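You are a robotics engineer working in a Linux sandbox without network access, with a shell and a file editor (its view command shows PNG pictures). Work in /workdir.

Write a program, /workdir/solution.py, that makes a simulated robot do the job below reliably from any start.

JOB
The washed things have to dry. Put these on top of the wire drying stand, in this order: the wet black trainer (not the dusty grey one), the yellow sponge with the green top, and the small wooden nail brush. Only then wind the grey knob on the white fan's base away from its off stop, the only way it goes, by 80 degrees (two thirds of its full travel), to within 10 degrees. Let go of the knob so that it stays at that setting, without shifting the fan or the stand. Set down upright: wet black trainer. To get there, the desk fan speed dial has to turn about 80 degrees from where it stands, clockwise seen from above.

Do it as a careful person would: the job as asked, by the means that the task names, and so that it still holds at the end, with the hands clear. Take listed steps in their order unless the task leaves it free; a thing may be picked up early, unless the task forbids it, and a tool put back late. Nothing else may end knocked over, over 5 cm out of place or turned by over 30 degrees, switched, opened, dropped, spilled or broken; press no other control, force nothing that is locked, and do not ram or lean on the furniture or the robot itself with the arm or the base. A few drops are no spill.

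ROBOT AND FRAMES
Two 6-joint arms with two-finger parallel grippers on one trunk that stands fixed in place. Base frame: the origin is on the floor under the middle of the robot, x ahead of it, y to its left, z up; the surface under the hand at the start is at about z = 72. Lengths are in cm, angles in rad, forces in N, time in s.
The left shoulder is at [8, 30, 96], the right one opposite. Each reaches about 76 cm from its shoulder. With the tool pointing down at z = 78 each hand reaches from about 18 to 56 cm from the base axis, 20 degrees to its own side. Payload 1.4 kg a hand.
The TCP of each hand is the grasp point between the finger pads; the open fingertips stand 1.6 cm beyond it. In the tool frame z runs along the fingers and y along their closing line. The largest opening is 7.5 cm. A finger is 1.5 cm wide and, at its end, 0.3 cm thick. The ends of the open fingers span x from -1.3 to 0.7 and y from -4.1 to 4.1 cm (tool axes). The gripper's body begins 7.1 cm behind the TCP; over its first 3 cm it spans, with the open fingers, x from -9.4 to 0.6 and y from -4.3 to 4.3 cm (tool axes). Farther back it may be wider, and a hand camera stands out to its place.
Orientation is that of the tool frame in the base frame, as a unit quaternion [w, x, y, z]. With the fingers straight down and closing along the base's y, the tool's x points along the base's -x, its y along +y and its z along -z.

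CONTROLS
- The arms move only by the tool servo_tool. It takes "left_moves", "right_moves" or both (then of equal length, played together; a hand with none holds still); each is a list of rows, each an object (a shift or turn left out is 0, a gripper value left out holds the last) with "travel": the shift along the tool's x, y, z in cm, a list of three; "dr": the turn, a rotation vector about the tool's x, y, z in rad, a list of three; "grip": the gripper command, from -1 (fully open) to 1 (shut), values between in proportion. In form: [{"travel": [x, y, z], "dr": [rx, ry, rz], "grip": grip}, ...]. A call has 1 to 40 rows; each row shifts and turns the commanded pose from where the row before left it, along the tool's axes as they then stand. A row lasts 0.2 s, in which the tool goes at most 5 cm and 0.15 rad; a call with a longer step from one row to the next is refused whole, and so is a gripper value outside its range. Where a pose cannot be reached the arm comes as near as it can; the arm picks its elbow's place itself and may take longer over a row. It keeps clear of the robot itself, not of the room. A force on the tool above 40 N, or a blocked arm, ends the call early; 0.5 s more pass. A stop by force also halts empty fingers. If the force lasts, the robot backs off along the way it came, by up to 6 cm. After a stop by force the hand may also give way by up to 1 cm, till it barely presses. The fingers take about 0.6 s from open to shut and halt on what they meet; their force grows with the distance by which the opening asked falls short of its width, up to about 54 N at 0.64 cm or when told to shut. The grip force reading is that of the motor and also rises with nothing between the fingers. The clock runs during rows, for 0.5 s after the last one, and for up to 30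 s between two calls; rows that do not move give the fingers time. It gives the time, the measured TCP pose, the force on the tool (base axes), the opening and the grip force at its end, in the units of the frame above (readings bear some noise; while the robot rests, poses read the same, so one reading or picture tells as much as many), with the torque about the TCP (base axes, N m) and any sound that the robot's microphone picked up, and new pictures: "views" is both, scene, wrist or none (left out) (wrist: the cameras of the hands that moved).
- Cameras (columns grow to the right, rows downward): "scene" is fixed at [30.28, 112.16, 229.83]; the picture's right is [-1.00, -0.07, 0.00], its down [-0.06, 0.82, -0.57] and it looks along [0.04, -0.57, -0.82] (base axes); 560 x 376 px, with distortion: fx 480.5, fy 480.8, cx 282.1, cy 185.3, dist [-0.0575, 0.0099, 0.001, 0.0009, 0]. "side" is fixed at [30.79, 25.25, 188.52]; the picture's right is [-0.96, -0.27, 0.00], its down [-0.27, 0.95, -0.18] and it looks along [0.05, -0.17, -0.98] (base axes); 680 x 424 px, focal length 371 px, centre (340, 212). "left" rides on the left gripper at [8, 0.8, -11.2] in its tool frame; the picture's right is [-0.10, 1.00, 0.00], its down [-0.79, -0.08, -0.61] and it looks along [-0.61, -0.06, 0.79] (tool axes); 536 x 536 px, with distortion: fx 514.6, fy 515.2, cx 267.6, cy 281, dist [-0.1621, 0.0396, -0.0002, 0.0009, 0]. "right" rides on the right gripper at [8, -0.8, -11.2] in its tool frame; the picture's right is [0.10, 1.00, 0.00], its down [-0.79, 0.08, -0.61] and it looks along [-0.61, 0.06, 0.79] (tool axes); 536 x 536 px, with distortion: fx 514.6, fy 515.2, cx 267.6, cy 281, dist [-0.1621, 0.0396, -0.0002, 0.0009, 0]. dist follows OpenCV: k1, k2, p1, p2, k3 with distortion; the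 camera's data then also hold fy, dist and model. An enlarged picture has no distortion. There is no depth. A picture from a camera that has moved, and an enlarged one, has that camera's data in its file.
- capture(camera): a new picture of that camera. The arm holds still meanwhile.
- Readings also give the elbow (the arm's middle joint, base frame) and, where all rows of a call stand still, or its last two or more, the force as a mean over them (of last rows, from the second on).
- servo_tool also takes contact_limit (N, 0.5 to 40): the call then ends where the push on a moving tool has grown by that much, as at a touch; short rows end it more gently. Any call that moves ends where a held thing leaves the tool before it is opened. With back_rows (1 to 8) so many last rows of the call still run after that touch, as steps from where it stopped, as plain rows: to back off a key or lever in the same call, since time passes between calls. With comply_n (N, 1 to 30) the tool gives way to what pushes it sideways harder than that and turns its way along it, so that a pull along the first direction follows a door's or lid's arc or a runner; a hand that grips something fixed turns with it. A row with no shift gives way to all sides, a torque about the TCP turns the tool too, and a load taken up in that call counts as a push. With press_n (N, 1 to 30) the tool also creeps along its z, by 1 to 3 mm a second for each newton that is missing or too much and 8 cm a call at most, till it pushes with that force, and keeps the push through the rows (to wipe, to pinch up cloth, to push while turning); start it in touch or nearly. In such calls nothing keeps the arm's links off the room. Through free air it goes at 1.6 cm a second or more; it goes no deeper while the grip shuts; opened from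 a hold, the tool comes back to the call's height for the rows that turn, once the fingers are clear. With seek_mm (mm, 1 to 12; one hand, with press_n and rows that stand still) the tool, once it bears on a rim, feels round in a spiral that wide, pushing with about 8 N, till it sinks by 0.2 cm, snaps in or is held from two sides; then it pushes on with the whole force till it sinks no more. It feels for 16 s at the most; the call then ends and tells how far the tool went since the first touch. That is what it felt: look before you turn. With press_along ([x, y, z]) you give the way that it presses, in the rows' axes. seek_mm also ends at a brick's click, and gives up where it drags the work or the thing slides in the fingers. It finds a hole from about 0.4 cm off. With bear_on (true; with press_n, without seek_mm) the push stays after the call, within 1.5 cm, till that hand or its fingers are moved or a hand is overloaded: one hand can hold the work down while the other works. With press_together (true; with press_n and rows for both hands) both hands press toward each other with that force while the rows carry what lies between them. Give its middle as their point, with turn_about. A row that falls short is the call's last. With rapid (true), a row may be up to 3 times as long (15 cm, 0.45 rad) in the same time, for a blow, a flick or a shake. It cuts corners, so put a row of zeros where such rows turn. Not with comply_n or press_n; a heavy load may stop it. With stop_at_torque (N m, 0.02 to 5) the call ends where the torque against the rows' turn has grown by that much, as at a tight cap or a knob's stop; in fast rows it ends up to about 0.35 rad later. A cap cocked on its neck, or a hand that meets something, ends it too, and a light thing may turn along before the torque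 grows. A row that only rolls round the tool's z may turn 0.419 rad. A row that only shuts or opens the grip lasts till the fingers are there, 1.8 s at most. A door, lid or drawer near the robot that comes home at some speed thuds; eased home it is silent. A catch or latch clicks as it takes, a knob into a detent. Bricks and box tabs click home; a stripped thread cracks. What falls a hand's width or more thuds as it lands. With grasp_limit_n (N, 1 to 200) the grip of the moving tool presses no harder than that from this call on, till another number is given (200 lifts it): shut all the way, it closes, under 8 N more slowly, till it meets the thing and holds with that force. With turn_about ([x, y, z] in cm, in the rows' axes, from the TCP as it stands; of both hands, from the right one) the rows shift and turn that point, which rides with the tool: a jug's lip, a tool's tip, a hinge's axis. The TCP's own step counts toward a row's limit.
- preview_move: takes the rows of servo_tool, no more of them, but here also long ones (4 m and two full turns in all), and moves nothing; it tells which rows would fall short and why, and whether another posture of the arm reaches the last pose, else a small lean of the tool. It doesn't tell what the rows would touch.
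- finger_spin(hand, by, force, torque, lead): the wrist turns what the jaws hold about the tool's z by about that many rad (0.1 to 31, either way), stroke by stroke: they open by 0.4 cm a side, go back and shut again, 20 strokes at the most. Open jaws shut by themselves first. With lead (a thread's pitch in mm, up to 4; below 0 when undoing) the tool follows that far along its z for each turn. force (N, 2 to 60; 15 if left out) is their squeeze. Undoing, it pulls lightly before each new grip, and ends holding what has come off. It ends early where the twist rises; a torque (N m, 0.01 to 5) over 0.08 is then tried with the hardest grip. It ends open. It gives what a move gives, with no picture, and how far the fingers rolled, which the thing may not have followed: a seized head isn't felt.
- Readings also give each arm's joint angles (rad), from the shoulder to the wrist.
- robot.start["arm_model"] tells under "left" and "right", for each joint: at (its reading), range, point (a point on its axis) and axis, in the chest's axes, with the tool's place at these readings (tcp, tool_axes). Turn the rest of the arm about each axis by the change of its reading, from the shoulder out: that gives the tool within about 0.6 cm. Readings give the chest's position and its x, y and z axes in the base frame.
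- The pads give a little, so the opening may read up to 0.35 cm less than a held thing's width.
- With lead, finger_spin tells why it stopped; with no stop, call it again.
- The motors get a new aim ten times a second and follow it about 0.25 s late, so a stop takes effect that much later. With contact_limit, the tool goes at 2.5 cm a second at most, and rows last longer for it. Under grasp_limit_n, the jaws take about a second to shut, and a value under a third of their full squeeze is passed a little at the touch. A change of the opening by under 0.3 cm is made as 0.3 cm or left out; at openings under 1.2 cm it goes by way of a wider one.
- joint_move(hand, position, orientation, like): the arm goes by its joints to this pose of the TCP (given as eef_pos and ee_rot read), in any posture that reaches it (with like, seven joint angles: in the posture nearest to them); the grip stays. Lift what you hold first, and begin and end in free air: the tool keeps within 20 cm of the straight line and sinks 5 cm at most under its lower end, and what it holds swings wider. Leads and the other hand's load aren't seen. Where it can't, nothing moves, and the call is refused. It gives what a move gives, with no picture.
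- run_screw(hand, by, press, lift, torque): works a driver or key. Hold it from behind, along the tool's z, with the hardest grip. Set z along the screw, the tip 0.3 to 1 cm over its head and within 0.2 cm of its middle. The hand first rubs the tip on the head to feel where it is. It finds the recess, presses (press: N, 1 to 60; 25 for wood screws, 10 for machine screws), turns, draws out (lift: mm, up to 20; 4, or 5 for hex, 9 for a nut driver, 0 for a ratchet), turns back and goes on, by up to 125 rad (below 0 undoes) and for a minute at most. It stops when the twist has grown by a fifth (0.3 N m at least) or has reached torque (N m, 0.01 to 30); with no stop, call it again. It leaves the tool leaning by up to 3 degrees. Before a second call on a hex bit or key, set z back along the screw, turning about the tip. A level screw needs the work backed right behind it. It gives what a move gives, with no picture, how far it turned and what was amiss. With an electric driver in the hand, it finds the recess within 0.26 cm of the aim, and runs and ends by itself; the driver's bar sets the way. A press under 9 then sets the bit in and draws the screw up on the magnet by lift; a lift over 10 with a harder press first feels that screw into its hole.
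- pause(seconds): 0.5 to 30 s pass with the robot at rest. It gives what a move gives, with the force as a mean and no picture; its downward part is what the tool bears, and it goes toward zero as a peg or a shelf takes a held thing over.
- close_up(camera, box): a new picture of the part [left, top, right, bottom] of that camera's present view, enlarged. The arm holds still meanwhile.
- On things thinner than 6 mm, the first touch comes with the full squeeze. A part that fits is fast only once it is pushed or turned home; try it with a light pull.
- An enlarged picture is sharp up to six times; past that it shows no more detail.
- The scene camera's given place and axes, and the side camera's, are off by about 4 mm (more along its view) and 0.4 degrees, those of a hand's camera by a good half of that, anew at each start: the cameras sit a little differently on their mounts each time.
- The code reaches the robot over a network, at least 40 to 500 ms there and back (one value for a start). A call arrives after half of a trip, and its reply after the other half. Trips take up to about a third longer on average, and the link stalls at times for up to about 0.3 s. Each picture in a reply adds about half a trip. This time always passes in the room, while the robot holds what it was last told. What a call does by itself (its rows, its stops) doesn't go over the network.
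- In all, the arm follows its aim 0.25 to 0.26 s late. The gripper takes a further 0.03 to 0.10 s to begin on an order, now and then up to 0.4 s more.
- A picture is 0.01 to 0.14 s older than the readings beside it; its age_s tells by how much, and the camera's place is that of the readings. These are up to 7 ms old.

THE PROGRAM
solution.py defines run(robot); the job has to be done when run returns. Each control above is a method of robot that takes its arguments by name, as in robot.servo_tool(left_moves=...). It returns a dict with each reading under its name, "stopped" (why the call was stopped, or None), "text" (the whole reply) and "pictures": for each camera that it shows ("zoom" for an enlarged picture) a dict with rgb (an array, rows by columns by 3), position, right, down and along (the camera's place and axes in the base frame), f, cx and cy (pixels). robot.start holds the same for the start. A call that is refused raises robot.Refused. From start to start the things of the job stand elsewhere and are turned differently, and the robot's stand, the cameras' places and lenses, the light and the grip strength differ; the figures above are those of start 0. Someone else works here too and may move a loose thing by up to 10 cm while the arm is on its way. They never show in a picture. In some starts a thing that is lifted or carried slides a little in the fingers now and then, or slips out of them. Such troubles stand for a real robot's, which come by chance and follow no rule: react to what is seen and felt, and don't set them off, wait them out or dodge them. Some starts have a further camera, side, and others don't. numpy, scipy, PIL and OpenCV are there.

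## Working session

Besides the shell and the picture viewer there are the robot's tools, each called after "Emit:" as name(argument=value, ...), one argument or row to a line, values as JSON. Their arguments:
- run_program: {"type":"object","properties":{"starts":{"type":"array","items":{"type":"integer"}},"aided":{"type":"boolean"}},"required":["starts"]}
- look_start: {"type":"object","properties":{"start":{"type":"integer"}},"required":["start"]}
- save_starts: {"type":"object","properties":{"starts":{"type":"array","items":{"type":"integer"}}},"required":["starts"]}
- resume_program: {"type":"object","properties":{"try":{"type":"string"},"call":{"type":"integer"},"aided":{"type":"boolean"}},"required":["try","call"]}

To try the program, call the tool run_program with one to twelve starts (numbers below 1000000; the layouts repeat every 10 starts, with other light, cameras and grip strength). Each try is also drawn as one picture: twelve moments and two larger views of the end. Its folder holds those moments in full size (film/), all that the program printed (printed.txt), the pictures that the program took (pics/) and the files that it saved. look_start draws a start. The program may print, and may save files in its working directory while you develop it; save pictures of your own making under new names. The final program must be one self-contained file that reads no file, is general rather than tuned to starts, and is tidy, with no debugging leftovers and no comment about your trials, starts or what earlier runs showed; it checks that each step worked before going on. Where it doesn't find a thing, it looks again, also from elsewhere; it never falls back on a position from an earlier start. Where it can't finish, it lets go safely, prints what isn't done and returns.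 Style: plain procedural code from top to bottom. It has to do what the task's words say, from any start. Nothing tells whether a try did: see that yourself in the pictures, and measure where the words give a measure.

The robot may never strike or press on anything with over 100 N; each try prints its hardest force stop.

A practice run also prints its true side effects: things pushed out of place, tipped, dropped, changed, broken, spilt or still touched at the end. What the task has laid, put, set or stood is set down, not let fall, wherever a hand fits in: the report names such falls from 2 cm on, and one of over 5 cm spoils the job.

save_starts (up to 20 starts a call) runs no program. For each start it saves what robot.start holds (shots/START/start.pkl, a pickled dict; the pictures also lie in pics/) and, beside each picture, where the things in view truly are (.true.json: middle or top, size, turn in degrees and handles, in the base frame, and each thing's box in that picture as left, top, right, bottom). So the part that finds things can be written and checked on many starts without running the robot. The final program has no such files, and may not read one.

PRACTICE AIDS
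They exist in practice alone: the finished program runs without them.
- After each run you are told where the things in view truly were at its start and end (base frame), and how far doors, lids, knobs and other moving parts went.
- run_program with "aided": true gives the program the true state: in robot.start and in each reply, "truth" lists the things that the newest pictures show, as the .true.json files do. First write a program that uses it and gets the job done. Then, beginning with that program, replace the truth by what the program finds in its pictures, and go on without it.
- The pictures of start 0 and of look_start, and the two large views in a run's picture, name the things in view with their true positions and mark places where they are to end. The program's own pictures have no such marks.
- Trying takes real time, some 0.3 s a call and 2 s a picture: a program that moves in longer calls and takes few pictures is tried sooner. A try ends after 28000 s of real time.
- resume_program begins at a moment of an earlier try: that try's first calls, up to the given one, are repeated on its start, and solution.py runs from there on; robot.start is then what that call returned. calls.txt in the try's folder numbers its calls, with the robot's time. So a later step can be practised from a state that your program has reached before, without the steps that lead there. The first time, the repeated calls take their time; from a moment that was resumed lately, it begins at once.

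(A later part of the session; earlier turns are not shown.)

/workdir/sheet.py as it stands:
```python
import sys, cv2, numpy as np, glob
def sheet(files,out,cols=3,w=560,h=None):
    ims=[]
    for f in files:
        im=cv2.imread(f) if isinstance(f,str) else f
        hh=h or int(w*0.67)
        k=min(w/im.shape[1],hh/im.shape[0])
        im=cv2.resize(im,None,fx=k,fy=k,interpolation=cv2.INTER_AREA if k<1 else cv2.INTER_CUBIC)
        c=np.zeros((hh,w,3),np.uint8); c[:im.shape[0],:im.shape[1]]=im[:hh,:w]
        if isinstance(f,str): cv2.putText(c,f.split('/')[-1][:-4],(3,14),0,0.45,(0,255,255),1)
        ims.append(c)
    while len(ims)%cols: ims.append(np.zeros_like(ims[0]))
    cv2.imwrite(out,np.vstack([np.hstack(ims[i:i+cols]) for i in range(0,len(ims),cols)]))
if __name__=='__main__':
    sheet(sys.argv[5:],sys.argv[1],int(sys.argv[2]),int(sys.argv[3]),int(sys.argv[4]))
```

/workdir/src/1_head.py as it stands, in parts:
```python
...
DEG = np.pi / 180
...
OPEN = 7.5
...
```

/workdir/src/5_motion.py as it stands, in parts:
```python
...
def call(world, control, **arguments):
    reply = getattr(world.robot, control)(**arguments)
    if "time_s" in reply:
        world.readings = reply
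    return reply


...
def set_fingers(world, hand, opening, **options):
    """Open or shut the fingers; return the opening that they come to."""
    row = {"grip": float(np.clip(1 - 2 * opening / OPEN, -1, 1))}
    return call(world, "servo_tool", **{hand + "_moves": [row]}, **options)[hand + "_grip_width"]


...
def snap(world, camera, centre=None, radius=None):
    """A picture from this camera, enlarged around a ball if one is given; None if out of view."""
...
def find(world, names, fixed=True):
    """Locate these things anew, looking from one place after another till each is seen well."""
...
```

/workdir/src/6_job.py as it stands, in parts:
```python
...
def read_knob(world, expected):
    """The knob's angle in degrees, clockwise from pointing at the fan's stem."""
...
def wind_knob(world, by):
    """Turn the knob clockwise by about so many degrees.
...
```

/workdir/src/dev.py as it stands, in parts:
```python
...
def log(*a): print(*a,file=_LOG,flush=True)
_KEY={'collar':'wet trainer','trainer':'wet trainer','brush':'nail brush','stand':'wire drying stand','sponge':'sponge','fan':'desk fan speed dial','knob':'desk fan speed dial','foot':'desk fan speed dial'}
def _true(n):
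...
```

```bash
cd /workdir; awk '/fit foot/{f=1} f' runs/014_start42/log.txt | grep -v "path" | cut -c1-130 | sed 's/  */ /g; s/desk fan speed //; s/tilt None//' | head -150
```

```text
 fit foot #26 q 0.77 up [-0. -0.] moved 1.3 err [-0.2 0.5 0.2 -1.6] 
 fit knob #28 q 0.93 up [-0. -0.] moved 0.5 err [-0.5 0.9 0.5 -1.9] 
 226.7 r n8 62.1 -24.2 80.6 -40.4 -0.0 44.8 w 7.45 F [-11 -2 2] 
 fit foot #29 q 0.48 up [-1. -0.] moved 0.6 err [ 0.1 0.1 0. -1.4] 
 229.5 r n1 grip -0.44 62.3 -24.3 80.6 -40.7 -0.1 45.2 w 5.37 F [-5 -2 0] 
 231.7 r n6 64.1 -25.9 78.0 -36.6 1.4 63.8 w 5.37 F [0 0 3] 
 232.9 r n1 63.5 -25.8 77.4 -36.6 0.8 63.6 w 5.37 F [3 1 1] 
 236.3 r n12 65.7 -27.5 76.4 -27.0 0.5 66.2 w 5.37 F [ 4 2 -1] 
 237.5 r n1 65.6 -27.6 76.5 -26.1 0.4 65.2 w 5.37 F [ 5 1 -3] 
 238.7 r n1 65.5 -27.7 76.5 -26.0 0.3 65.1 w 5.37 F [ 5 1 -4] 
 242.0 r n1 grip 1.00 65.4 -27.8 76.5 -26.1 0.0 64.9 w 3.13 F [2 0 0] 
 truth dial [66.3, -28.2, 76.7] 17.2
 246.1 r n16 65.6 -27.2 76.6 -44.6 0.5 63.8 w 3.1 F [-6 -4 0] 
 247.9 r n1 grip -0.44 65.6 -27.3 76.6 -44.6 0.5 63.8 w 5.4 F [1 0 0] 
 251.2 r n12 65.6 -27.6 76.5 -26.3 0.4 64.7 w 5.4 F [ 5 1 -4] 
 truth dial [66.3, -28.2, 76.7] 16.3
 254.5 r n1 grip 1.00 65.4 -27.9 76.5 -26.2 -0.0 64.9 w 3.13 F [2 1 1] 
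 truth dial [66.3, -28.2, 76.7] 17.3
 257.2 r n16 65.3 -27.4 76.7 -32.4 0.3 63.6 w 3.0 F [0 0 0] STOP stopped in row 7 (right hand): the held thing left the tool; the
 258.5 r n1 grip -0.44 65.3 -27.5 76.7 -32.4 0.3 63.6 w 5.4 F [ 1 0 -1] 
 259.7 r n1 grip -0.44 65.3 -27.5 76.7 -32.4 0.3 63.6 w 5.4 F [0 0 0] 
 263.1 r n12 62.4 -24.6 79.9 -40.1 -0.0 45.9 w 5.4 F [ 1 0 -2] 
 264.4 r n1 grip -1.00 62.3 -24.6 79.9 -40.6 0.1 45.4 w 7.51 F [-2 0 -2] 
 267.6 r n8 59.0 -21.5 85.5 -39.8 1.7 21.5 w 7.51 F [-15 -3 -2] 
 269.0 r n2 58.8 -21.6 84.5 -40.5 0.7 20.2 w 7.51 F [-2 -1 0] 
 fit foot #30 q 0.75 up [-1. -0.] moved 0.4 err [-0.2 0.1 0.1 -1.7] 
 fit knob #32 q 0.93 up [-0. -1.] moved 2.3 err [-0.6 0.7 0.5 -1. ] 
 278.0 r n8 62.2 -24.6 80.3 -41.1 0.9 45.1 w 7.51 F [-12 -3 1] 
 fit foot #33 q 0.48 up [-0. -0.] moved 0.3 err [-0. 0.3 0.1 -1.4] 
 281.0 r n1 grip -0.44 62.3 -24.7 80.3 -41.1 0.9 45.1 w 5.4 F [0 0 3] 
 283.2 r n6 63.8 -25.7 78.1 -36.2 0.8 63.1 w 5.4 F [1 0 2] 
 284.3 r n1 63.3 -25.7 77.6 -36.5 0.3 63.0 w 5.4 F [3 0 1] 
 287.4 r n10 65.5 -27.4 76.4 -29.1 0.2 65.8 w 5.4 F [ 4 1 -2] 
 288.5 r n1 65.4 -27.4 76.5 -28.6 -0.1 64.9 w 5.4 F [ 5 1 -5] 
 289.6 r n1 65.4 -27.4 76.7 -28.4 -0.1 64.6 w 5.4 F [ 2 1 -3] 
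 truth dial [66.3, -28.2, 76.7] 14.1
 293.1 r n1 grip 1.00 65.2 -27.6 76.6 -28.5 -0.9 64.0 w 3.02 F [-2 0 1] 
 truth dial [66.3, -28.2, 76.7] 0.2
 296.6 r n12 64.6 -26.7 77.3 -37.7 -3.2 64.2 w 1.16 F [-1 3 2] STOP stopped in row 8 (right hand): the held thing left the tool
 297.9 r n1 grip -0.44 64.6 -27.0 77.3 -38.0 -3.1 64.3 w 5.43 F [0 1 1] 
 299.1 r n1 grip -0.44 64.6 -27.0 77.3 -38.0 -3.1 64.3 w 5.43 F [-1 0 1] 
 302.4 r n12 62.3 -24.7 80.0 -40.2 0.1 45.2 w 5.43 F [-11 -2 0] 
 303.8 r n1 grip -1.00 62.4 -24.6 80.1 -40.1 0.4 45.1 w 7.51 F [ 2 0 -1] 
 306.9 r n8 58.9 -21.2 85.5 -40.3 1.1 21.0 w 7.51 F [-6 -2 -1] 
 308.0 r n1 58.7 -21.3 84.8 -40.4 0.4 20.0 w 7.51 F [5 3 1] 
 fit foot #34 q 0.77 up [-1. -0.] moved 0.3 err [-0.2 0.2 0.2 -2.1] 
 fit knob #36 q 0.93 up [-0. -0.] moved 2.5 err [-0.5 0.6 0.4 -2.2] 
 316.8 r n8 62.3 -24.4 80.3 -40.8 0.6 44.8 w 7.51 F [-10 -2 1] 
 fit foot #37 q 0.48 up [-1. -0.] moved 0.4 err [ 0.1 0.1 0.1 -1.7] 
 320.0 r n1 grip -0.44 62.4 -24.4 80.3 -40.8 0.6 44.8 w 5.4 F [-2 -1 1] 
 322.1 r n6 63.8 -26.0 78.0 -37.1 1.3 63.6 w 5.4 F [2 1 2] 
 323.3 r n1 63.5 -25.9 77.5 -36.8 0.4 63.7 w 5.4 F [-2 0 3] 
 326.7 r n12 65.7 -27.4 76.4 -27.2 0.4 66.1 w 5.4 F [ 5 1 -2] 
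 328.0 r n1 65.5 -27.5 76.5 -26.7 -0.1 65.3 w 5.4 F [ 5 1 -2] 
 329.2 r n1 65.3 -27.6 76.5 -26.5 -0.2 64.5 w 5.4 F [ 1 0 -4] 
 332.0 r n1 grip 1.00 65.3 -27.8 76.5 -26.7 -0.3 64.4 w 3.08 F [3 2 0] 
 truth dial [66.3, -28.2, 76.7] 18.4
 336.2 r n16 65.5 -27.2 76.7 -44.8 -0.2 62.9 w 3.02 F [-6 -2 1] 
 338.0 r n1 grip -0.44 65.5 -27.2 76.7 -44.6 -0.2 62.8 w 5.43 F [ 0 -1 0] 
 341.4 r n12 65.5 -27.6 76.5 -26.8 -0.2 64.5 w 5.43 F [ 5 2 -4] 
 truth dial [66.3, -28.1, 76.7] 18.3
 344.1 r n1 grip 1.00 65.3 -27.7 76.5 -26.6 -0.4 64.4 w 3.08 F [2 1 0] 
 truth dial [66.3, -28.1, 76.7] 28.7
 348.3 r n16 65.4 -27.2 76.6 -45.1 -0.3 63.2 w 2.97 F [-4 -1 0] 
 350.5 r n1 grip -0.44 65.4 -27.1 76.6 -44.8 -0.4 63.2 w 5.37 F [0 0 0] 
 353.9 r n12 65.5 -27.5 76.5 -27.1 -0.2 64.6 w 5.37 F [ 7 3 -5] 
 356.6 r n1 grip 1.00 65.4 -27.7 76.5 -26.8 -0.3 64.3 w 3.08 F [1 0 0] 
 truth dial [66.3, -28.1, 76.7] 47.5
 360.8 r n16 65.5 -27.1 76.7 -45.1 -0.3 63.3 w 3.0 F [-7 -2 1] 
 363.0 r n1 grip -0.44 65.5 -27.2 76.7 -44.9 -0.3 63.1 w 5.4 F [ 0 0 -1] 
 366.4 r n12 65.5 -27.4 76.5 -27.2 -0.1 64.5 w 5.4 F [ 5 2 -3] 
 truth dial [66.3, -28.1, 76.7] 48.0
 369.2 r n1 grip 1.00 65.4 -27.7 76.5 -27.1 -0.3 64.3 w 3.1 F [ 1 0 -1] 
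 truth dial [66.3, -28.1, 76.7] 66.9
 373.3 r n16 65.5 -27.1 76.7 -45.4 -0.7 63.2 w 3.02 F [-3 -1 1] 
 truth dial [66.3, -28.1, 76.7] 59.4
 375.1 r n1 grip -0.44 65.5 -27.2 76.7 -45.2 -0.7 63.1 w 5.43 F [0 1 0] 
 376.2 r n1 grip -0.44 65.5 -27.2 76.7 -45.2 -0.7 63.1 w 5.43 F [0 1 0] 
 380.0 r n14 62.5 -24.7 80.3 -42.0 -0.1 47.2 w 5.43 F [-8 -2 0] 
 381.5 r n1 grip -1.00 62.5 -24.7 80.3 -41.9 -0.0 47.1 w 7.51 F [ 2 0 -2] 
 385.1 r n8 59.1 -21.5 85.4 -40.6 1.5 21.2 w 7.51 F [-8 -2 -1] 
 386.3 r n1 58.9 -21.4 84.9 -40.8 1.2 20.8 w 7.51 F [-2 -1 2] 
 fit foot #38 q 0.77 up [-0. -0.] moved 0.5 err [-0.3 0.2 0.3 -1.7] 
 fit knob #40 q 0.90 up [-0. -0.] moved 1.1 err [-0.6 0.7 0.5 -0.8] 
 396.7 r n9 61.9 -24.2 80.4 -40.5 0.7 44.1 w 7.51 F [-8 -2 1] 
 397.9 r n1 62.3 -24.5 80.7 -41.1 0.3 44.7 w 7.51 F [-11 -2 2] 
 fit foot #41 q 0.47 up [-0. -1.] moved 0.4 err [-0.3 0.4 0.5 -1.2] 
 400.9 r n1 grip -0.44 62.3 -24.6 80.8 -40.9 -0.1 44.8 w 5.4 F [-2 -1 1] 
 403.2 r n6 63.5 -25.8 78.4 -36.3 1.4 62.5 w 5.4 F [2 0 1] 
 404.4 r n1 63.1 -25.5 78.1 -36.2 0.7 62.8 w 5.4 F [3 1 0] 
 407.1 r n9 64.9 -27.2 76.5 -31.1 -0.0 64.0 w 5.4 F [ 4 2 -2] 
 408.5 r n2 65.1 -27.3 76.7 -30.9 0.3 64.2 w 5.4 F [ 2 2 -4] 
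 409.7 r n1 65.4 -27.3 77.6 -30.9 0.9 64.8 w 5.4 F [ 2 0 -3] 
 truth dial [66.3, -28.1, 76.7] 56.7
 413.1 r n1 grip 1.00 65.3 -27.5 77.7 -30.8 0.3 64.8 w 2.97 F [3 1 0] 
 truth dial [66.3, -28.2, 76.7] 60.5
 416.8 r n8 65.6 -27.4 79.2 -40.8 0.9 65.4 w 0.0 F [0 0 0] STOP stopped in row 8 (right hand): the held thing left the tool; the 
 418.3 r n1 grip -0.44 65.6 -27.3 79.2 -40.7 0.9 65.5 w 5.43 F [-3 0 2] 
 419.4 r n1 grip -0.44 65.6 -27.3 79.2 -40.7 0.9 65.5 w 5.43 F [-3 -1 0] 
 422.9 r n12 62.1 -24.5 80.5 -39.8 0.2 44.8 w 5.43 F [-2 0 -2] 
 424.5 r n1 grip -1.00 62.0 -24.5 80.5 -40.0 0.4 44.3 w 7.51 F [-4 0 -1] 
 427.6 r n8 58.5 -21.4 86.0 -39.8 1.2 20.4 w 7.51 F [-14 -3 -2] 
 428.9 r n1 58.6 -21.2 85.6 -40.3 1.7 19.7 w 7.51 F [2 1 2] 
 fit foot #42 q 0.78 up [ 0. -0.] moved 0.4 err [-0.5 0.4 0.3 -2.1] 
 fit knob #44 q 0.89 up [ 0. -0.] moved 1.0 err [-0.7 0.7 0.6 -1.6] 
 438.7 r n8 62.1 -24.1 80.3 -41.0 0.1 44.0 w 7.51 F [-12 -3 2] 
 439.8 r n1 62.2 -24.4 80.5 -41.0 0.0 44.4 w 7.51 F [ 7 2 -1] 
 fit foot #45 q 0.50 up [-0. -1.] moved 0.4 err [-0.3 0.5 0.5 -1.1] 
 442.9 r n1 grip -0.44 62.2 -24.6 80.5 -41.1 -0.6 44.8 w 5.4 F [-3 0 0] 
 445.2 r n6 63.4 -25.8 78.3 -36.2 1.4 63.1 w 5.4 F [2 2 1] 
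 446.4 r n1 63.2 -25.6 78.2 -36.3 1.1 63.0 w 5.4 F [ 0 -1 1] 
 449.7 r n12 65.1 -27.2 76.5 -26.2 -0.0 64.9 w 5.4 F [ 3 1 -2] 
 450.9 r n1 65.1 -27.4 76.9 -25.7 0.6 64.9 w 5.4 F [ 6 2 -2] 
 452.1 r n1 65.1 -27.4 77.2 -25.7 0.4 64.5 w 5.4 F [-3 -1 -2] 
 truth dial [66.3, -28.1, 76.7] 59.0
 454.9 r n1 grip 1.00 65.0 -27.6 77.2 -25.8 0.0 64.5 w 2.89 F [0 1 1] 
 457.8 r n16 64.5 -26.7 77.5 -33.7 -0.9 63.1 w 0.0 F [-2 -1 3] STOP stopped in row 8 (right hand): the held thing left the tool;
 459.3 r n1 grip -0.44 64.5 -26.7 77.5 -33.7 -0.9 63.1 w 5.37 F [-1 1 0] 
 460.5 r n1 grip -0.44 64.5 -26.7 77.5 -33.7 -0.9 63.1 w 5.37 F [-1 0 1] 
 463.8 r n12 62.1 -24.6 80.4 -40.0 0.6 45.1 w 5.37 F [-5 -1 0] 
 465.2 r n1 grip -1.00 62.1 -24.5 80.4 -39.9 0.6 45.1 w 7.45 F [1 2 0] 
 468.3 r n8 58.5 -21.3 86.0 -40.0 1.8 20.6 w 7.45 F [-10 -2 -2] 
 469.7 r n2 58.5 -21.3 85.2 -40.2 1.2 20.0 w 7.45 F [8 1 3] 
 fit foot #46 q 0.78 up [ 0. -0.] moved 0.3 err [-0.4 0.3 0.4 -1.4] 
 fit knob #48 q 0.89 up [ 0. -0.] moved 0.9 err [-0.6 0.6 0.5 -2.2] 
 479.9 r n16 21.3 -33.2 100.1 -10.4 -0.6 14.6 w 7.45 F [2 1 1] 
cpu 71.317000666
```

```bash
cd /workdir; grep -n "left the tool" runs/014_start42/calls.txt | cut -c1-400 | head -3; awk '/fit foot/{f=1} f' runs/014_start49/log.txt | grep -E "fit|grip 1.00|STOP|truth|n1[26] " | cut -c1-130 | sed 's/  */ /g; s/desk fan speed //; s/tilt None//' | head -90
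```

```text
 fit foot #25 q 0.74 up [-1. 3.] moved 1.9 err [-0.5 -0. 0.9 -1.1] 
 fit knob #27 q 0.94 up [-2. 2.] moved 0.4 err [-0.6 0.2 0.7 2.5] 
 fit foot #28 q 0.44 up [-1. 3.] moved 0.5 err [-0.4 -0.3 0.6 -0.9] 
 228.0 r n12 60.2 -27.6 76.8 -26.4 -2.4 67.7 w 5.34 F [ 3 2 -2] 
 233.4 r n1 grip 1.00 60.0 -27.5 76.9 -24.5 -2.1 66.4 w 3.12 F [3 1 1] 
 truth dial [61.3, -28.2, 76.7] 19.2
 237.5 r n16 60.0 -27.0 77.2 -43.2 -1.6 66.2 w 3.04 F [-4 -1 1] 
 242.1 r n12 59.9 -27.9 76.8 -25.9 -2.6 66.6 w 5.34 F [ 3 0 -3] 
 truth dial [61.3, -28.2, 76.7] 16.1
 244.6 r n1 grip 1.00 60.0 -27.5 76.8 -24.9 -2.1 66.4 w 3.12 F [3 2 0] 
 truth dial [61.3, -28.2, 76.7] 35.3
 248.7 r n16 60.1 -27.1 77.0 -43.8 -1.4 66.1 w 3.12 F [-6 -2 1] 
 253.3 r n12 59.9 -27.8 76.8 -26.1 -2.7 66.4 w 5.42 F [ 4 1 -3] 
 truth dial [61.3, -28.2, 76.7] 32.5
 256.5 r n1 grip 1.00 60.0 -27.5 76.9 -25.0 -2.1 66.6 w 3.12 F [3 1 0] 
 truth dial [61.3, -28.2, 76.7] 47.7
 260.6 r n16 60.0 -27.0 77.2 -43.4 -1.6 66.5 w 3.04 F [-5 -1 2] 
 265.2 r n12 59.9 -27.7 76.8 -25.8 -2.7 66.7 w 5.46 F [ 3 0 -2] 
 truth dial [61.3, -28.2, 76.7] 46.0
 267.9 r n1 grip 1.00 60.0 -27.5 76.9 -25.1 -2.3 66.4 w 3.12 F [ 2 1 -1] 
 truth dial [61.3, -28.2, 76.7] 65.8
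 272.0 r n16 60.1 -27.1 77.0 -43.6 -1.6 66.1 w 3.12 F [-7 -3 2] 
 truth dial [61.3, -28.2, 76.7] 59.4
 fit foot #29 q 0.72 up [-1. 3.] moved 0.4 err [-0.5 -0.1 0.9 -0.1] 
 fit knob #31 q 0.88 up [-2. 2.] moved 0.9 err [-0.7 0.2 0.8 1.6] 
 fit foot #32 q 0.46 up [-0. 3.] moved 0.6 err [-0.9 0. 0.9 -1. ] 
 truth dial [61.3, -28.2, 76.7] 56.7
 308.1 r n1 grip 1.00 59.6 -27.3 77.3 -26.0 -2.6 65.7 w 2.96 F [-1 2 -1] 
 truth dial [61.3, -28.2, 76.7] 59.5
 312.0 r n12 59.1 -25.9 77.7 -37.4 -3.6 64.4 w 0.0 F [-1 0 1] STOP stopped in row 9 (right hand): the held thing left the tool;
 truth dial [61.3, -28.2, 76.7] 60.4
 318.0 r n12 56.4 -24.6 80.2 -40.3 -2.9 47.4 w 5.42 F [ 5 1 -4] 
 fit foot #33 q 0.71 up [-0. 3.] moved 0.4 err [-0.6 -0. 1.1 -0.1] 
 fit knob #35 q 0.89 up [-1. 2.] moved 0.7 err [-0.7 0.2 0.8 1.3] 
 fit foot #36 q 0.45 up [0. 2.] moved 0.4 err [-0.9 0.1 1. -0.6] 
 truth dial [61.3, -28.2, 76.7] 56.1
 347.7 r n1 grip 1.00 59.5 -27.2 77.6 -26.1 -2.7 65.3 w 2.85 F [-2 1 0] 
 truth dial [61.3, -28.2, 76.7] 60.2
 351.9 r n12 59.5 -25.8 78.2 -41.8 -2.4 65.2 w 1.05 F [-2 0 -1] STOP stopped in row 12 (right hand): the held thing left the too
 truth dial [61.3, -28.2, 76.7] 59.4
 fit foot #37 q 0.73 up [-0. 3.] moved 0.4 err [-0.6 -0.1 1.1 -0.8] 
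 fit knob #39 q 0.89 up [-1. 3.] moved 0.8 err [-0.7 0.1 0.9 1.4] 
 fit foot #40 q 0.45 up [0. 2.] moved 0.6 err [-1. 0. 1.1 -2.2] 
 truth dial [61.3, -28.2, 76.7] 48.4
 387.2 r n1 grip 1.00 59.3 -27.1 77.5 -26.9 -2.8 65.5 w 2.69 F [-1 1 0] 
 truth dial [61.4, -28.3, 76.7] 60.7
 390.6 r n12 59.5 -25.9 78.0 -35.3 -2.0 65.0 w 0.0 F [1 0 0] STOP stopped in row 7 (right hand): the held thing left the tool; th
 396.5 r n12 56.3 -24.7 80.5 -41.5 -3.4 46.4 w 5.46 F [-6 -3 -1] 
 fit foot #41 q 0.72 up [-1. 3.] moved 1.0 err [-0.5 -0.1 1. -0.1] 
 fit knob #43 q 0.90 up [-1. 3.] moved 0.9 err [-0.7 0.2 0.9 0.9] 
 fit foot #44 q 0.44 up [-1. 2.] moved 0.7 err [-0.9 -0. 0.9 -1.6] 
 truth dial [61.4, -28.3, 76.7] 54.8
 428.6 r n1 grip 1.00 59.7 -27.3 77.4 -27.3 -1.8 66.3 w 3.0 F [1 1 0] 
 truth dial [61.4, -28.3, 76.7] 69.5
 431.9 r n12 59.9 -26.8 77.6 -42.9 -0.7 65.2 w 2.96 F [-8 -1 2] 
 fit foot #45 q 0.72 up [-1. 3.] moved 0.5 err [-0.6 -0. 1. -0.5] 
 fit knob #47 q 0.88 up [-1. 2.] moved 0.5 err [-0.8 0.2 0.8 1.1] 
 truth dial [61.4, -28.3, 76.7] 68.4
```

```bash
cd /workdir; awk '/== plan.*brush/{f=1} f' runs/014_start46/log.txt | cut -c1-150 | sed 's/  */ /g; s/tilt None//' | head -50; grep "== plan" runs/014_start46/log.txt
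```

```text
== plan brush ('left', '28.6 13.8 74.3 -105.1 0.0 28.0', '0.8', '->', '51.6 10.9 87.1 -91.9 0.0 28.0', '11.8')
 131.7 l n1 grip -1.00 21.2 33.3 99.8 10.0 -0.7 15.6 w 7.5 F [0 0 1] 
 path 21.0 31.7 100.1 1.0 -0.7 20.2 > 17.6 26.6 102.3 -30.6 -0.3 28.0 > 29.3 16.5 82.8 -105.1 0.0 28.0
 136.7 l n18 28.9 16.7 82.9 -104.6 -0.1 27.7 w 7.5 F [-5 1 0] 
 fit brush #15 q 0.73 up [0. 0.] moved 1.4 err [-0.3 -0.9 -0.6 -0.8] tilt 0
 139.5 l n6 28.9 12.3 79.8 -106.6 -0.3 28.5 w 7.5 F [-3 2 1] 
 truth wire drying stand [49.2, 2.7, 78.4] 91.0 0 
 140.6 l n1 29.2 12.2 79.2 -106.1 0.5 28.6 w 7.49 F [0 1 2] 
 fit brush #16 q 0.67 up [0. 0.] moved 0.1 err [-0.3 -0.8 -0.5 -1.4] tilt 0
 142.5 l n1 grip -0.65 29.2 12.2 79.2 -105.8 0.3 28.6 w 6.19 F [0 1 2] 
 143.9 l n2 29.1 12.4 78.3 -106.0 0.6 27.9 w 6.19 F [0 1 2] 
 145.4 l n2 28.9 12.6 77.4 -106.2 -0.1 27.7 w 6.19 F [0 1 1] 
 146.4 l n1 28.9 12.6 76.9 -106.7 -0.3 27.9 w 6.19 F [0 0 1] 
 147.9 l n2 28.9 12.5 75.3 -106.8 0.2 28.0 w 6.19 F [0 0 1] 
 149.3 l n2 28.9 12.6 74.1 -106.4 0.1 27.9 w 6.19 F [0 0 2] 
 150.5 l n1 28.8 12.6 73.8 -106.1 0.1 28.0 w 6.19 F [0 0 4] 
 fit brush #17 q 0.54 up [0. 0.] moved 2.7 err [-0.5 0.7 1.5 -6.6] tilt 0
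 153.9 l n9 28.9 15.5 81.7 -105.8 -1.4 27.4 w 6.19 F [ 0 0 -3] 
 path 18.9 29.3 100.6 -10.6 -0.7 16.9 > 19.3 30.2 100.3 -5.7 0.0 16.0 > 21.0 33.0 100.0 10.0 0.0 15.0
 158.9 l n18 21.0 33.0 99.8 9.4 -1.2 15.4 w 6.19 F [-1 0 0] 
 search brush #19 q 0.68 (array([26.4, 14.2, 73.8]), array([ 1. , -0.3, 0. ])) err [-2.8 0.8 1.8 -0.9] tilt 0
== plan brush ('left', '28.0 13.7 74.3 -105.9 0.0 28.0', '2.8', '->', '51.6 10.9 87.1 -91.9 0.0 28.0', '13.8')
 169.5 l n1 grip -1.00 21.0 33.1 99.8 9.6 -1.2 15.5 w 7.49 F [ 0 -1 -1] 
 path 20.3 32.0 100.4 3.6 -1.2 16.5 > 17.3 27.6 103.0 -21.7 -0.6 20.7 > 28.8 16.4 82.8 -105.9 0.0 28.0
 174.5 l n18 28.9 16.9 83.0 -104.8 -0.2 27.3 w 7.49 F [-4 1 1] 
 fit brush #20 q 0.74 up [ 54. -20.] moved 1.4 err [-1.9 0.6 2.3 -5.3] tilt 0
 177.1 l n5 28.9 13.5 80.8 -110.9 0.2 27.9 w 7.49 F [-2 3 1] 
 178.3 l n1 29.2 13.2 80.1 -110.3 0.0 28.1 w 7.49 F [1 1 2] 
 fit brush #21 q 0.68 up [57. -8.] moved 2.3 err [-1.8 1.8 3.1 6.7] tilt 0
 180.2 l n1 grip -0.57 29.2 13.1 80.1 -110.2 0.4 28.2 w 5.89 F [1 0 1] 
 182.6 l n7 28.7 14.8 79.2 -99.0 -0.7 28.0 w 5.89 F [ 2 -1 0] 
 183.7 l n1 29.2 15.0 79.2 -98.0 0.1 28.3 w 5.89 F [-1 -1 2] 
 185.0 l n2 29.2 15.0 78.4 -98.2 0.5 28.3 w 5.89 F [0 1 1] 
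 186.6 l n3 29.1 15.0 76.8 -98.4 0.0 28.2 w 5.89 F [1 0 2] 
 188.0 l n2 29.0 14.9 75.5 -98.3 0.1 28.1 w 5.89 F [1 1 1] 
 189.2 l n1 28.9 14.9 75.2 -98.4 -0.0 27.6 w 5.89 F [-1 1 3] 
 fit brush #22 q 0.59 up [ 53. -21.] moved 3.7 err [-2.8 3.8 5.4 -7. ] tilt 0
 truth nail brush [29.0, 13.5, 73.7] -104.0 0 
 192.7 l n9 29.0 17.8 83.1 -98.3 -1.1 26.7 w 5.89 F [ 1 -1 -2] 
 path 18.9 30.5 97.3 -6.1 -0.6 17.0 > 20.4 32.4 99.3 5.6 0.0 15.5 > 21.0 33.0 100.0 10.0 0.0 15.0
 197.3 l n17 21.1 32.9 100.0 9.5 -0.8 15.5 w 5.89 F [-2 -1 -2] 
 search brush #24 q 0.68 (array([26.3, 14.2, 73.8]), array([ 1. , -0.2, 0. ])) err [-2.7 0.7 1.8 -0.3] tilt 0
== plan brush ('left', '27.9 13.8 74.3 -104.3 0.0 28.0', '2.9', '->', '51.6 10.9 87.1 -91.9 0.0 28.0', '13.9')
 211.2 l n1 grip -1.00 21.1 32.9 100.1 9.7 -0.9 15.6 w 7.49 F [-1 -1 -1] 
 path 20.0 29.8 99.2 -3.2 -0.9 16.9 > 18.6 27.7 98.4 -13.0 -0.4 17.8 > 28.6 16.5 82.8 -104.3 0.0 28.0
 216.2 l n18 28.8 17.0 82.8 -103.3 -0.2 27.6 w 7.49 F [2 0 0] 
 fit brush #25 q 0.72 up [ 54. -19.] moved 1.3 err [-1.9 0.7 2.3 -5.1] tilt 0
 218.6 l n4 28.4 13.6 80.9 -109.5 -0.2 27.9 w 7.49 F [-2 2 0] 
 219.8 l n1 28.9 13.3 80.3 -109.6 0.7 28.1 w 7.49 F [-1 1 2] 
 fit brush #26 q 0.67 up [57. -6.] moved 1.8 err [-1.9 1.1 3. 7.8] tilt 0
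== plan trainer ('left', '53.8 34.7 77.8 -48.2 -8.0 22.0', '4.2', '->', '38.2 -3.0 90.6 -92.2 -8.0 22.0', '11.8')
== plan sponge ('right', '29.1 -23.9 74.3 72.0 0.0 28.0', '4.2', '->', '53.4 -4.1 87.1 58.0 0.0 28.0', '15.2')
== plan brush ('left', '28.6 13.8 74.3 -105.1 0.0 28.0', '0.8', '->', '51.6 10.9 87.1 -91.9 0.0 28.0', '11.8')
== plan brush ('left', '28.0 13.7 74.3 -105.9 0.0 28.0', '2.8', '->', '51.6 10.9 87.1 -91.9 0.0 28.0', '13.8')
== plan brush ('left', '27.9 13.8 74.3 -104.3 0.0 28.0', '2.9', '->', '51.6 10.9 87.1 -91.9 0.0 28.0', '13.9')
== plan brush ('left', '28.6 12.7 74.3 -103.5 0.0 28.0', '0.8', '->', '51.6 10.9 87.1 -91.9 0.0 28.0', '11.8')
== plan brush ('left', '27.6 14.0 74.3 -106.9 0.0 28.0', '3.2', '->', '51.6 10.9 87.1 -91.9 0.0 28.0', '14.2')
== plan brush ('left', '27.4 14.0 74.3 -104.7 0.0 28.0', '3.4', '->', '51.6 10.9 87.1 -91.9 0.0 28.0', '14.4')
== plan brush ('left', '27.4 11.7 74.3 -104.0 0.0 20.0', '2.9', '->', '53.1 11.0 87.1 -21.9 0.0 20.0', '13.9')
== plan brush ('left', '27.2 14.1 74.3 -104.4 0.0 28.0', '3.4', '->', '51.6 10.9 87.1 -91.9 0.0 28.0', '14.4')
```

```bash
cd /workdir; for d in runs/013_start{13,16,9,14} runs/014_start*; do echo -n "${d#runs/}: "; awk '/fit foot/{f=1} f' $d/log.txt | grep -E "truth desk|grip|left the tool|fit knob" | awk '/truth/{printf "%s ", $NF} /grip 1.00/{printf "C(%s) ", $13} /grip -0.44/{printf "o "} /left the/{printf "LEFT "} /fit knob/{printf "| "}'; echo; done; grep -h -m1 "left the tool" runs/014_start42/*.txt | cut -c1-500
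```

```text
013_start13: | o C(3.13) 18.2 o C(3.11) 37.7 o C(3.13) 57.8 60.1 o 60.1 C(3.19) 78.0 o o | 
013_start16: | o C(3.08) 18.9 o 16.1 C(3.14) 34.9 o 33.3 C(3.09) 52.2 60.6 o C(3.16) 79.0 o o | 
013_start9: | o C(3.1) 18.3 o C(3.1) 36.9 o C(3.14) 55.8 60.5 o 59.9 C(3.17) 78.4 o o | o 78.5 C(3.1) 82.2 o o | 
013_start14: | o 0.4 C(3.12) 18.4 o 19.1 C(3.16) 37.7 o C(3.17) 58.4 59.8 o C(3.19) 77.4 o o | 
014_start40: | o C(3.06) 18.2 o C(3.09) 36.4 o C(3.06) 55.1 60.5 o C(3.16) 78.5 o o | 
014_start41: | o C(3.1) 18.4 o C(3.08) 37.8 o 38.3 C(3.1) 57.6 60.2 o C(3.17) 78.2 o o | 
014_start42: | o C(3.13) 17.2 o 16.3 C(3.13) 17.3 LEFT o o | o 14.1 C(3.02) 0.2 LEFT o o | o C(3.08) 18.4 o 18.3 C(3.08) 28.7 o C(3.08) 47.5 o 48.0 C(3.1) 66.9 59.4 o o | o 56.7 C(2.97) 60.5 LEFT o o | o 59.0 C(2.89) LEFT o o | 
014_start43: | o C(3.08) 18.7 o C(3.14) 38.2 o 38.4 C(3.15) 57.6 60.2 o C(3.17) 78.5 o o | 
014_start44: | o C(3.04) 18.5 o 19.4 C(3.08) 37.8 o 38.6 C(3.08) 56.6 60.4 o 59.6 C(3.16) 76.5 o o | o 77.0 C(3.15) 80.6 o o | 
014_start45: | o C(3.08) 18.2 o 17.3 C(3.11) 35.9 o C(3.08) 54.6 60.6 o C(3.18) 78.9 o o | o C(3.08) 83.1 o o | 
014_start46: 
014_start47: | o C(3.16) 17.1 o C(3.16) 36.2 o C(3.16) 55.5 60.5 o 59.7 C(3.16) 78.3 o o | o C(3.12) 81.5 o o | 
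014_start48: | o C(3.02) 19.2 o 17.9 C(3.07) 38.1 o C(3.1) 57.2 60.3 o C(3.16) 78.4 o o | 
014_start49: | o C(3.12) 19.2 o 16.1 C(3.12) 35.3 o 32.5 C(3.12) 47.7 o 46.0 C(3.12) 65.8 59.4 o o | o 56.7 C(2.96) 59.5 LEFT 60.4 o o | o 56.1 C(2.85) 60.2 LEFT 59.4 o o | o 48.4 C(2.69) 60.7 LEFT o o | o 54.8 C(3.0) 69.5 o o | 68.4 
 257.2 r n16  65.3 -27.4 76.7 -32.4 0.3 63.6 w 3.0 F [0 0 0] STOP stopped in row 7 (right hand): the held thing left the tool; the commanded  
```

```bash
cd /workdir; cat ov.py; cat dv.py; ls runs/014_start46 runs/014_start46/pics | head -20; python ov.py 014_start46:15:brush 014_start46:16:brush 014_start46:17:brush 014_start46:20:brush
```

```text
# ov.py run:idx:name ... -> wrist pictures with the true model outline
exec(open('dv.py').read())
ims=[]; C={}
for a in sys.argv[1:]:
    run,i,n=(a.split(':')+[''])[:3]; R=C.setdefault(run,None) or records(run); C[run]=R; e=R[int(i)]; p=e['pic']; im=np.clip(p['rgb'][:,:,::-1]*1.3,0,255).astype(np.uint8)
    if n and n in e['places']:
        for _,part in MODELS[n]: cv2.polylines(im,[cv2.convexHull(project(p,apply(e['places'][n],part)).astype(np.int32))],True,(0,255,0),1)
    im=cv2.resize(im,(400,400*im.shape[0]//im.shape[1])); cv2.putText(im,a,(3,14),0,.5,(0,255,255)); ims.append(im)
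sheet(ims,'v/a.png',min(4,len(ims)),400,400)
# offline vision harness
import sys,time,json,pickle,glob
exec(''.join(open('src/'+f).read() for f in('1_head.py','2_shapes.py','3_vision.py','4_plan.py')))
from sheet import sheet
def station(world,hand):
    w,x,y,z=world.readings[hand+'_ee_rot']
    return station_of(place_at(world.readings[hand+'_eef_pos'],Rotation.from_quat([x,y,z,w]).as_matrix()))
KEY={'trainer':'wet trainer','brush':'nail brush','stand':'wire drying stand','sponge':'sponge','fan':'desk fan speed dial'}
def truth_file(i):
    T={}
    for c in ('scene','side'):
        for t in json.load(open(f'shots/{i}/pics/000_{c}.true.json'))['things']:
            if 'centre' in t: T[t['name']]=t
    return T
def true_place(T,n):
    if n=='foot': n='fan'
    if n=='knob': F=true_place(T,'fan'); return F@place_at(KNOB,turn(-UP*T[KEY['fan']]['now']*DEG))
    t=T[KEY[n]]
    if n=='sponge': c=np.array(t['corners'])[:,:2]; D=(c[:,None]-c).reshape(-1,2); d=np.linalg.norm(D,axis=1); yaw=bearing(D[abs(d-9).argmin()]) if abs(d-9).min()<abs(d-6).min()+.1 else bearing(D[abs(d-6).argmin()])+np.pi/2; z=t['top_z']-3.2
    elif n=='fan': yaw=(T['desk fan']['yaw']+90)*DEG; z=72
    else: yaw=t['yaw']*DEG; z=t['foot_top_z'][0]
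    return place_at(np.array([*t['centre'][:2],z])+6*unit(yaw)*(n=='fan'),turn(UP*yaw))
def err(n,P,Q):
    if P is None: return np.array([99,99,99,99.])
    return np.r_[(P-Q)[:3,3],wrap(bearing(P[:3,0])-bearing(Q[:3,0]),2*np.pi if n in('trainer','fan','foot','knob') else np.pi)/DEG]
def show(view,name,place,txt='',grades=None):
    im=np.clip(view.rgb[:,:,::-1]*1.2,0,255).astype(np.uint8); im[~view.valid]//=2
    g=grades or [c for c in dict(MODELS[name])]; G=np.zeros_like(im)
    for k,c in enumerate(g[-3:]): G[...,k]=(view.grades[1+COLOURS.index(c)].clip(-1,1)*view.valid+1)*127
    if place is not None:
        L=paint(view,name,place); e=cv2.morphologyEx(L,cv2.MORPH_GRADIENT,np.ones((2,2),np.uint8))>0; im[e]=(0,255,0)
    im=np.hstack([im,G]); cv2.putText(im,txt,(2,12),0,.42,(0,255,255)); return im
def records(run):
    R=pickle.load(open(glob.glob(f'runs/{run}*/rec.pkl')[0],'rb'))
    for e in R:
        e['pic']['rgb']=cv2.imdecode(e['pic']['jpg'],1); e['w']=SimpleNamespace(readings=e['r'],places=dict(e['places']),held=e['held'] and SimpleNamespace(**e['held']))
    return R
runs/014_start46:
calls.txt
film
film.png
fits.jpg
log.txt
pics
printed.txt
rec.pkl
solution.py

runs/014_start46/pics:
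000_left.json
000_left.png
000_right.json
000_right.png
000_scene.json
000_scene.png
000_side.json
000_side.png
```

View /workdir/v/a.png

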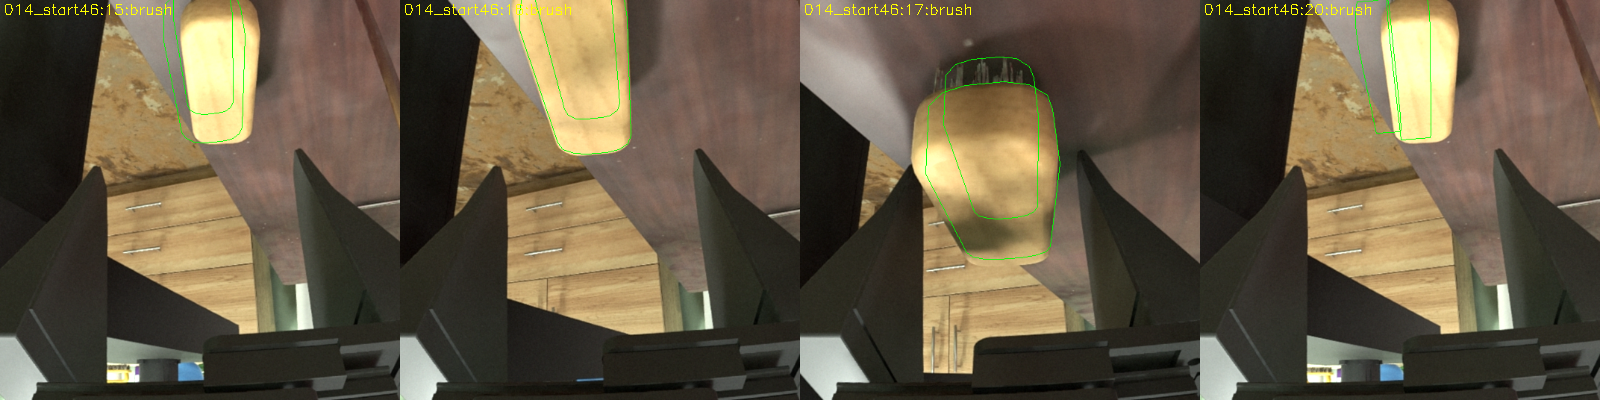

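```bash
cd /workdir; cat build.sh; for s in 42 49 47; do grep -n -B1 -A1 "" runs/014_start$s/calls.txt | head -0; t=$(grep -B4 -m1 "fit foot" runs/014_start$s/log.txt | grep "grip -1.00" | awk '{print $1}'); echo $s $t; grep -B1 " $t" runs/014_start$s/calls.txt | cut -c1-150; done; head -3 runs/014_start42/calls.txt | cut -c1-200; grep -B6 -m1 "fit foot" runs/014_start42/log.txt | cut -c1-120
```

```text
#!/bin/bash
# build.sh dev [extra.py] | final
cd /workdir
if [ "$1" = final ]; then cat src/[1-9]_*.py | grep -v '#DEV' > solution.py
else cat src/[1-9]_*.py $2 src/dev.py > solution.py; fi
python3 -c "import ast;ast.parse(open('solution.py').read())" && wc -l solution.py
42 211.6
95 209.8 s close_up
96 211.6 s servo_tool
49 204.4
91 202.7 s close_up
92 204.4 s servo_tool
47 144.6
86 143.6 s close_up
87 144.6 s servo_tool
1 2.8 s servo_tool
2 5.8 s servo_tool
3 6.2 s capture
 208.7 r n15  21.3 -33.3 100.4 -9.9 -0.2 15.4 w 5.05 F [2 2 0]  
   fit brush #25 q 0.86 up [0. 0.] moved 0.8 err [-0.2  0.2  0.   0.4] tilt 0
 211.6 r n1 grip -1.00 21.2 -33.4 100.4 -9.7 -0.2 15.2 w 7.45 F [2 1 1]  
   path 32.0 -29.4 95.7 -19.1 -0.2 17.2 > 33.5 -29.0 95.1 -20.7 -0.1 17.3 > 59.1 -21.4 84.5 -43.0 -0.0 20.0
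 216.3 r n16  58.6 -21.2 84.9 -42.6 0.7 19.3 w 7.45 F [-13  -4  -1]  
 217.5 r n1  59.2 -21.5 84.5 -43.0 0.0 20.2 w 7.45 F [4 0 1]  
   fit foot #26 q 0.77 up [-0. -0.] moved 1.3 err [-0.2  0.5  0.2 -1.6] tilt None
```

```bash
cd /workdir; cat > x_knob.py <<'E'

_set_fingers=set_fingers
_reach=reach
def reach(world,hand,goals,*a,**k):
    r=_reach(world,hand,goals,*a,**k)
    if goals[-1][5]>55*DEG: snap(world,hand); log('   snap #%d'%(len(_REC)-1))
    return r
def run(robot):
    world = SimpleNamespace(robot=robot, readings=robot.start, places={}, held=None, handled=set())
    robot.start['pictures']={c:robot.capture(camera=c)['pictures'][c] for c in ('scene','side')}
    call(world,'pause',seconds=0.5)
    find(world,['fan','stand'])
    set_fingers(world, "right", OPEN)
    angle = read_knob(world, 0)
    wind_knob(world, 20)
    angle = read_knob(world, 20)
    wind_knob(world, 20)
E
./build.sh dev x_knob.py
```

```text
1243 solution.py
```

Emit:
resume_program(
  try="014_start42",
  call=96,
  aided=true,
)

```text
start 42: the program ran to its end; ended at 308 s after 47 calls; force stops 0; side effects: none; picture: runs/015_start42/film.png
truly, at the start (base frame, cm): wet trainer middle [42.0, 41.7, 77.5], turned -95.0 degrees; wire drying stand top [60.4, 4.9, 84.8], turned -96.0 degrees; sponge middle [46.3, -22.0, 73.6]; nail brush middle [35.2, 1.8, 73.7], turned 12.0 degrees; desk fan speed dial middle [66.3, -28.2, 76.7], turned to 0.0 degrees (shut 0.0, open 120.0); desk fan vanes middle [68.5, -30.0, 98.5], turned to -0.6 degrees (shut 0.0, open 180.0); desk fan middle [71.7, -32.6, 91.9], turned -129.0 degrees; wire drying stand middle [60.4, 4.9, 78.4], turned -96.0 degrees
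truly, at the end (base frame, cm): wet trainer middle [61.9, 11.7, 90.3], turned -28.0 degrees; wire drying stand top [60.4, 4.9, 84.8], turned -96.0 degrees; sponge middle [63.4, -2.3, 86.4]; nail brush middle [53.0, -0.7, 86.5], turned 63.0 degrees; desk fan speed dial middle [66.3, -28.2, 76.7], turned to 0.1 degrees (shut 0.0, open 120.0); desk fan middle [71.7, -32.6, 91.9], turned -129.0 degrees; desk fan vanes middle [68.5, -30.0, 98.5], turned to -0.6 degrees (shut 0.0, open 180.0); wire drying stand middle [60.4, 4.9, 78.4], turned -96.0 degrees; desk fan cord middle [86.3, -42.7, 73.2]; desk fan plug middle [94.3, -41.0, 79.5], turned -90.0 degrees
truly, parts that move: desk fan speed dial turns from 0 (shut) to 120 (open) degrees: 0 at the start, 0 to 23.3 on the way, 0.1 at the end; desk fan vanes turns from 0 (shut) to 180 (open) degrees: -0.6 at the start, -0.6 to -0.6 on the way, -0.6 at the end
```

Emit:
resume_program(
  try="014_start49",
  call=92,
  aided=true,
)

```text
start 49: the program ran to its end; ended at 302 s after 48 calls; force stops 0; side effects: none; picture: runs/016_start49/film.png
truly, at the start (base frame, cm): wet trainer middle [46.7, 40.6, 77.5], turned -136.0 degrees; wire drying stand top [51.6, 4.8, 84.8], turned 89.0 degrees; sponge middle [28.9, -14.9, 73.6]; nail brush middle [29.2, 14.9, 73.7], turned 52.0 degrees; desk fan speed dial middle [61.3, -28.2, 76.7], turned to 0.0 degrees (shut 0.0, open 120.0); desk fan vanes middle [63.5, -30.0, 98.5], turned to -0.6 degrees (shut 0.0, open 180.0); desk fan middle [66.7, -32.6, 91.9], turned -129.0 degrees; wire drying stand middle [51.6, 4.8, 78.4], turned 89.0 degrees
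truly, at the end (base frame, cm): wet trainer middle [52.4, 13.2, 90.3], turned 145.0 degrees; wire drying stand top [51.6, 4.8, 84.8], turned 89.0 degrees; sponge middle [55.3, -3.0, 86.4]; nail brush middle [44.7, 3.6, 86.5], turned 77.0 degrees; desk fan speed dial middle [61.3, -28.2, 76.7], turned to 37.0 degrees (shut 0.0, open 120.0); desk fan middle [66.7, -32.6, 91.9], turned -129.0 degrees; desk fan vanes middle [63.5, -30.0, 98.5], turned to -0.6 degrees (shut 0.0, open 180.0); wire drying stand middle [51.6, 4.8, 78.4], turned 89.0 degrees; desk fan cord middle [81.3, -42.7, 73.2]; desk fan plug middle [89.3, -41.0, 79.5], turned -90.0 degrees
truly, parts that move: desk fan speed dial turns from 0 (shut) to 120 (open) degrees: 0 at the start, 0 to 37 on the way, 37 at the end; desk fan vanes turns from 0 (shut) to 180 (open) degrees: -0.6 at the start, -0.6 to -0.6 on the way, -0.6 at the end
```

Emit:
resume_program(
  try="014_start47",
  call=87,
  aided=true,
)

```text
start 47: the program ran to its end; ended at 225 s after 45 calls; force stops 0; side effects: none; picture: runs/017_start47/film.png
truly, at the start (base frame, cm): wet trainer middle [43.2, 36.4, 77.5], turned 170.0 degrees; wire drying stand top [58.0, 5.5, 84.8], turned 83.0 degrees; sponge middle [44.2, -23.5, 73.6]; nail brush middle [36.4, 16.0, 73.7], turned 152.0 degrees; desk fan speed dial middle [66.3, -28.2, 76.7], turned to 0.0 degrees (shut 0.0, open 120.0); desk fan vanes middle [68.5, -30.0, 98.5], turned to -0.6 degrees (shut 0.0, open 180.0); wire drying stand middle [58.0, 5.5, 78.4], turned 83.0 degrees; desk fan middle [71.7, -32.6, 91.9], turned -129.0 degrees
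truly, at the end (base frame, cm): wet trainer middle [55.7, 13.0, 90.3], turned 134.0 degrees; wire drying stand top [58.0, 5.5, 84.8], turned 83.0 degrees; sponge middle [62.1, -3.0, 86.4]; nail brush middle [50.6, -0.8, 86.5], turned 114.0 degrees; desk fan speed dial middle [66.3, -28.2, 76.7], turned to 38.0 degrees (shut 0.0, open 120.0); desk fan middle [71.7, -32.6, 91.9], turned -129.0 degrees; desk fan vanes middle [68.5, -30.0, 98.5], turned to -0.6 degrees (shut 0.0, open 180.0); wire drying stand middle [58.0, 5.5, 78.4], turned 83.0 degrees; desk fan cord middle [86.3, -42.7, 73.2]; desk fan plug middle [94.3, -41.0, 79.5], turned -90.0 degrees
truly, parts that move: desk fan speed dial turns from 0 (shut) to 120 (open) degrees: 0 at the start, 0 to 38 on the way, 38 at the end; desk fan vanes turns from 0 (shut) to 180 (open) degrees: -0.6 at the start, -0.6 to -0.6 on the way, -0.6 at the end
```

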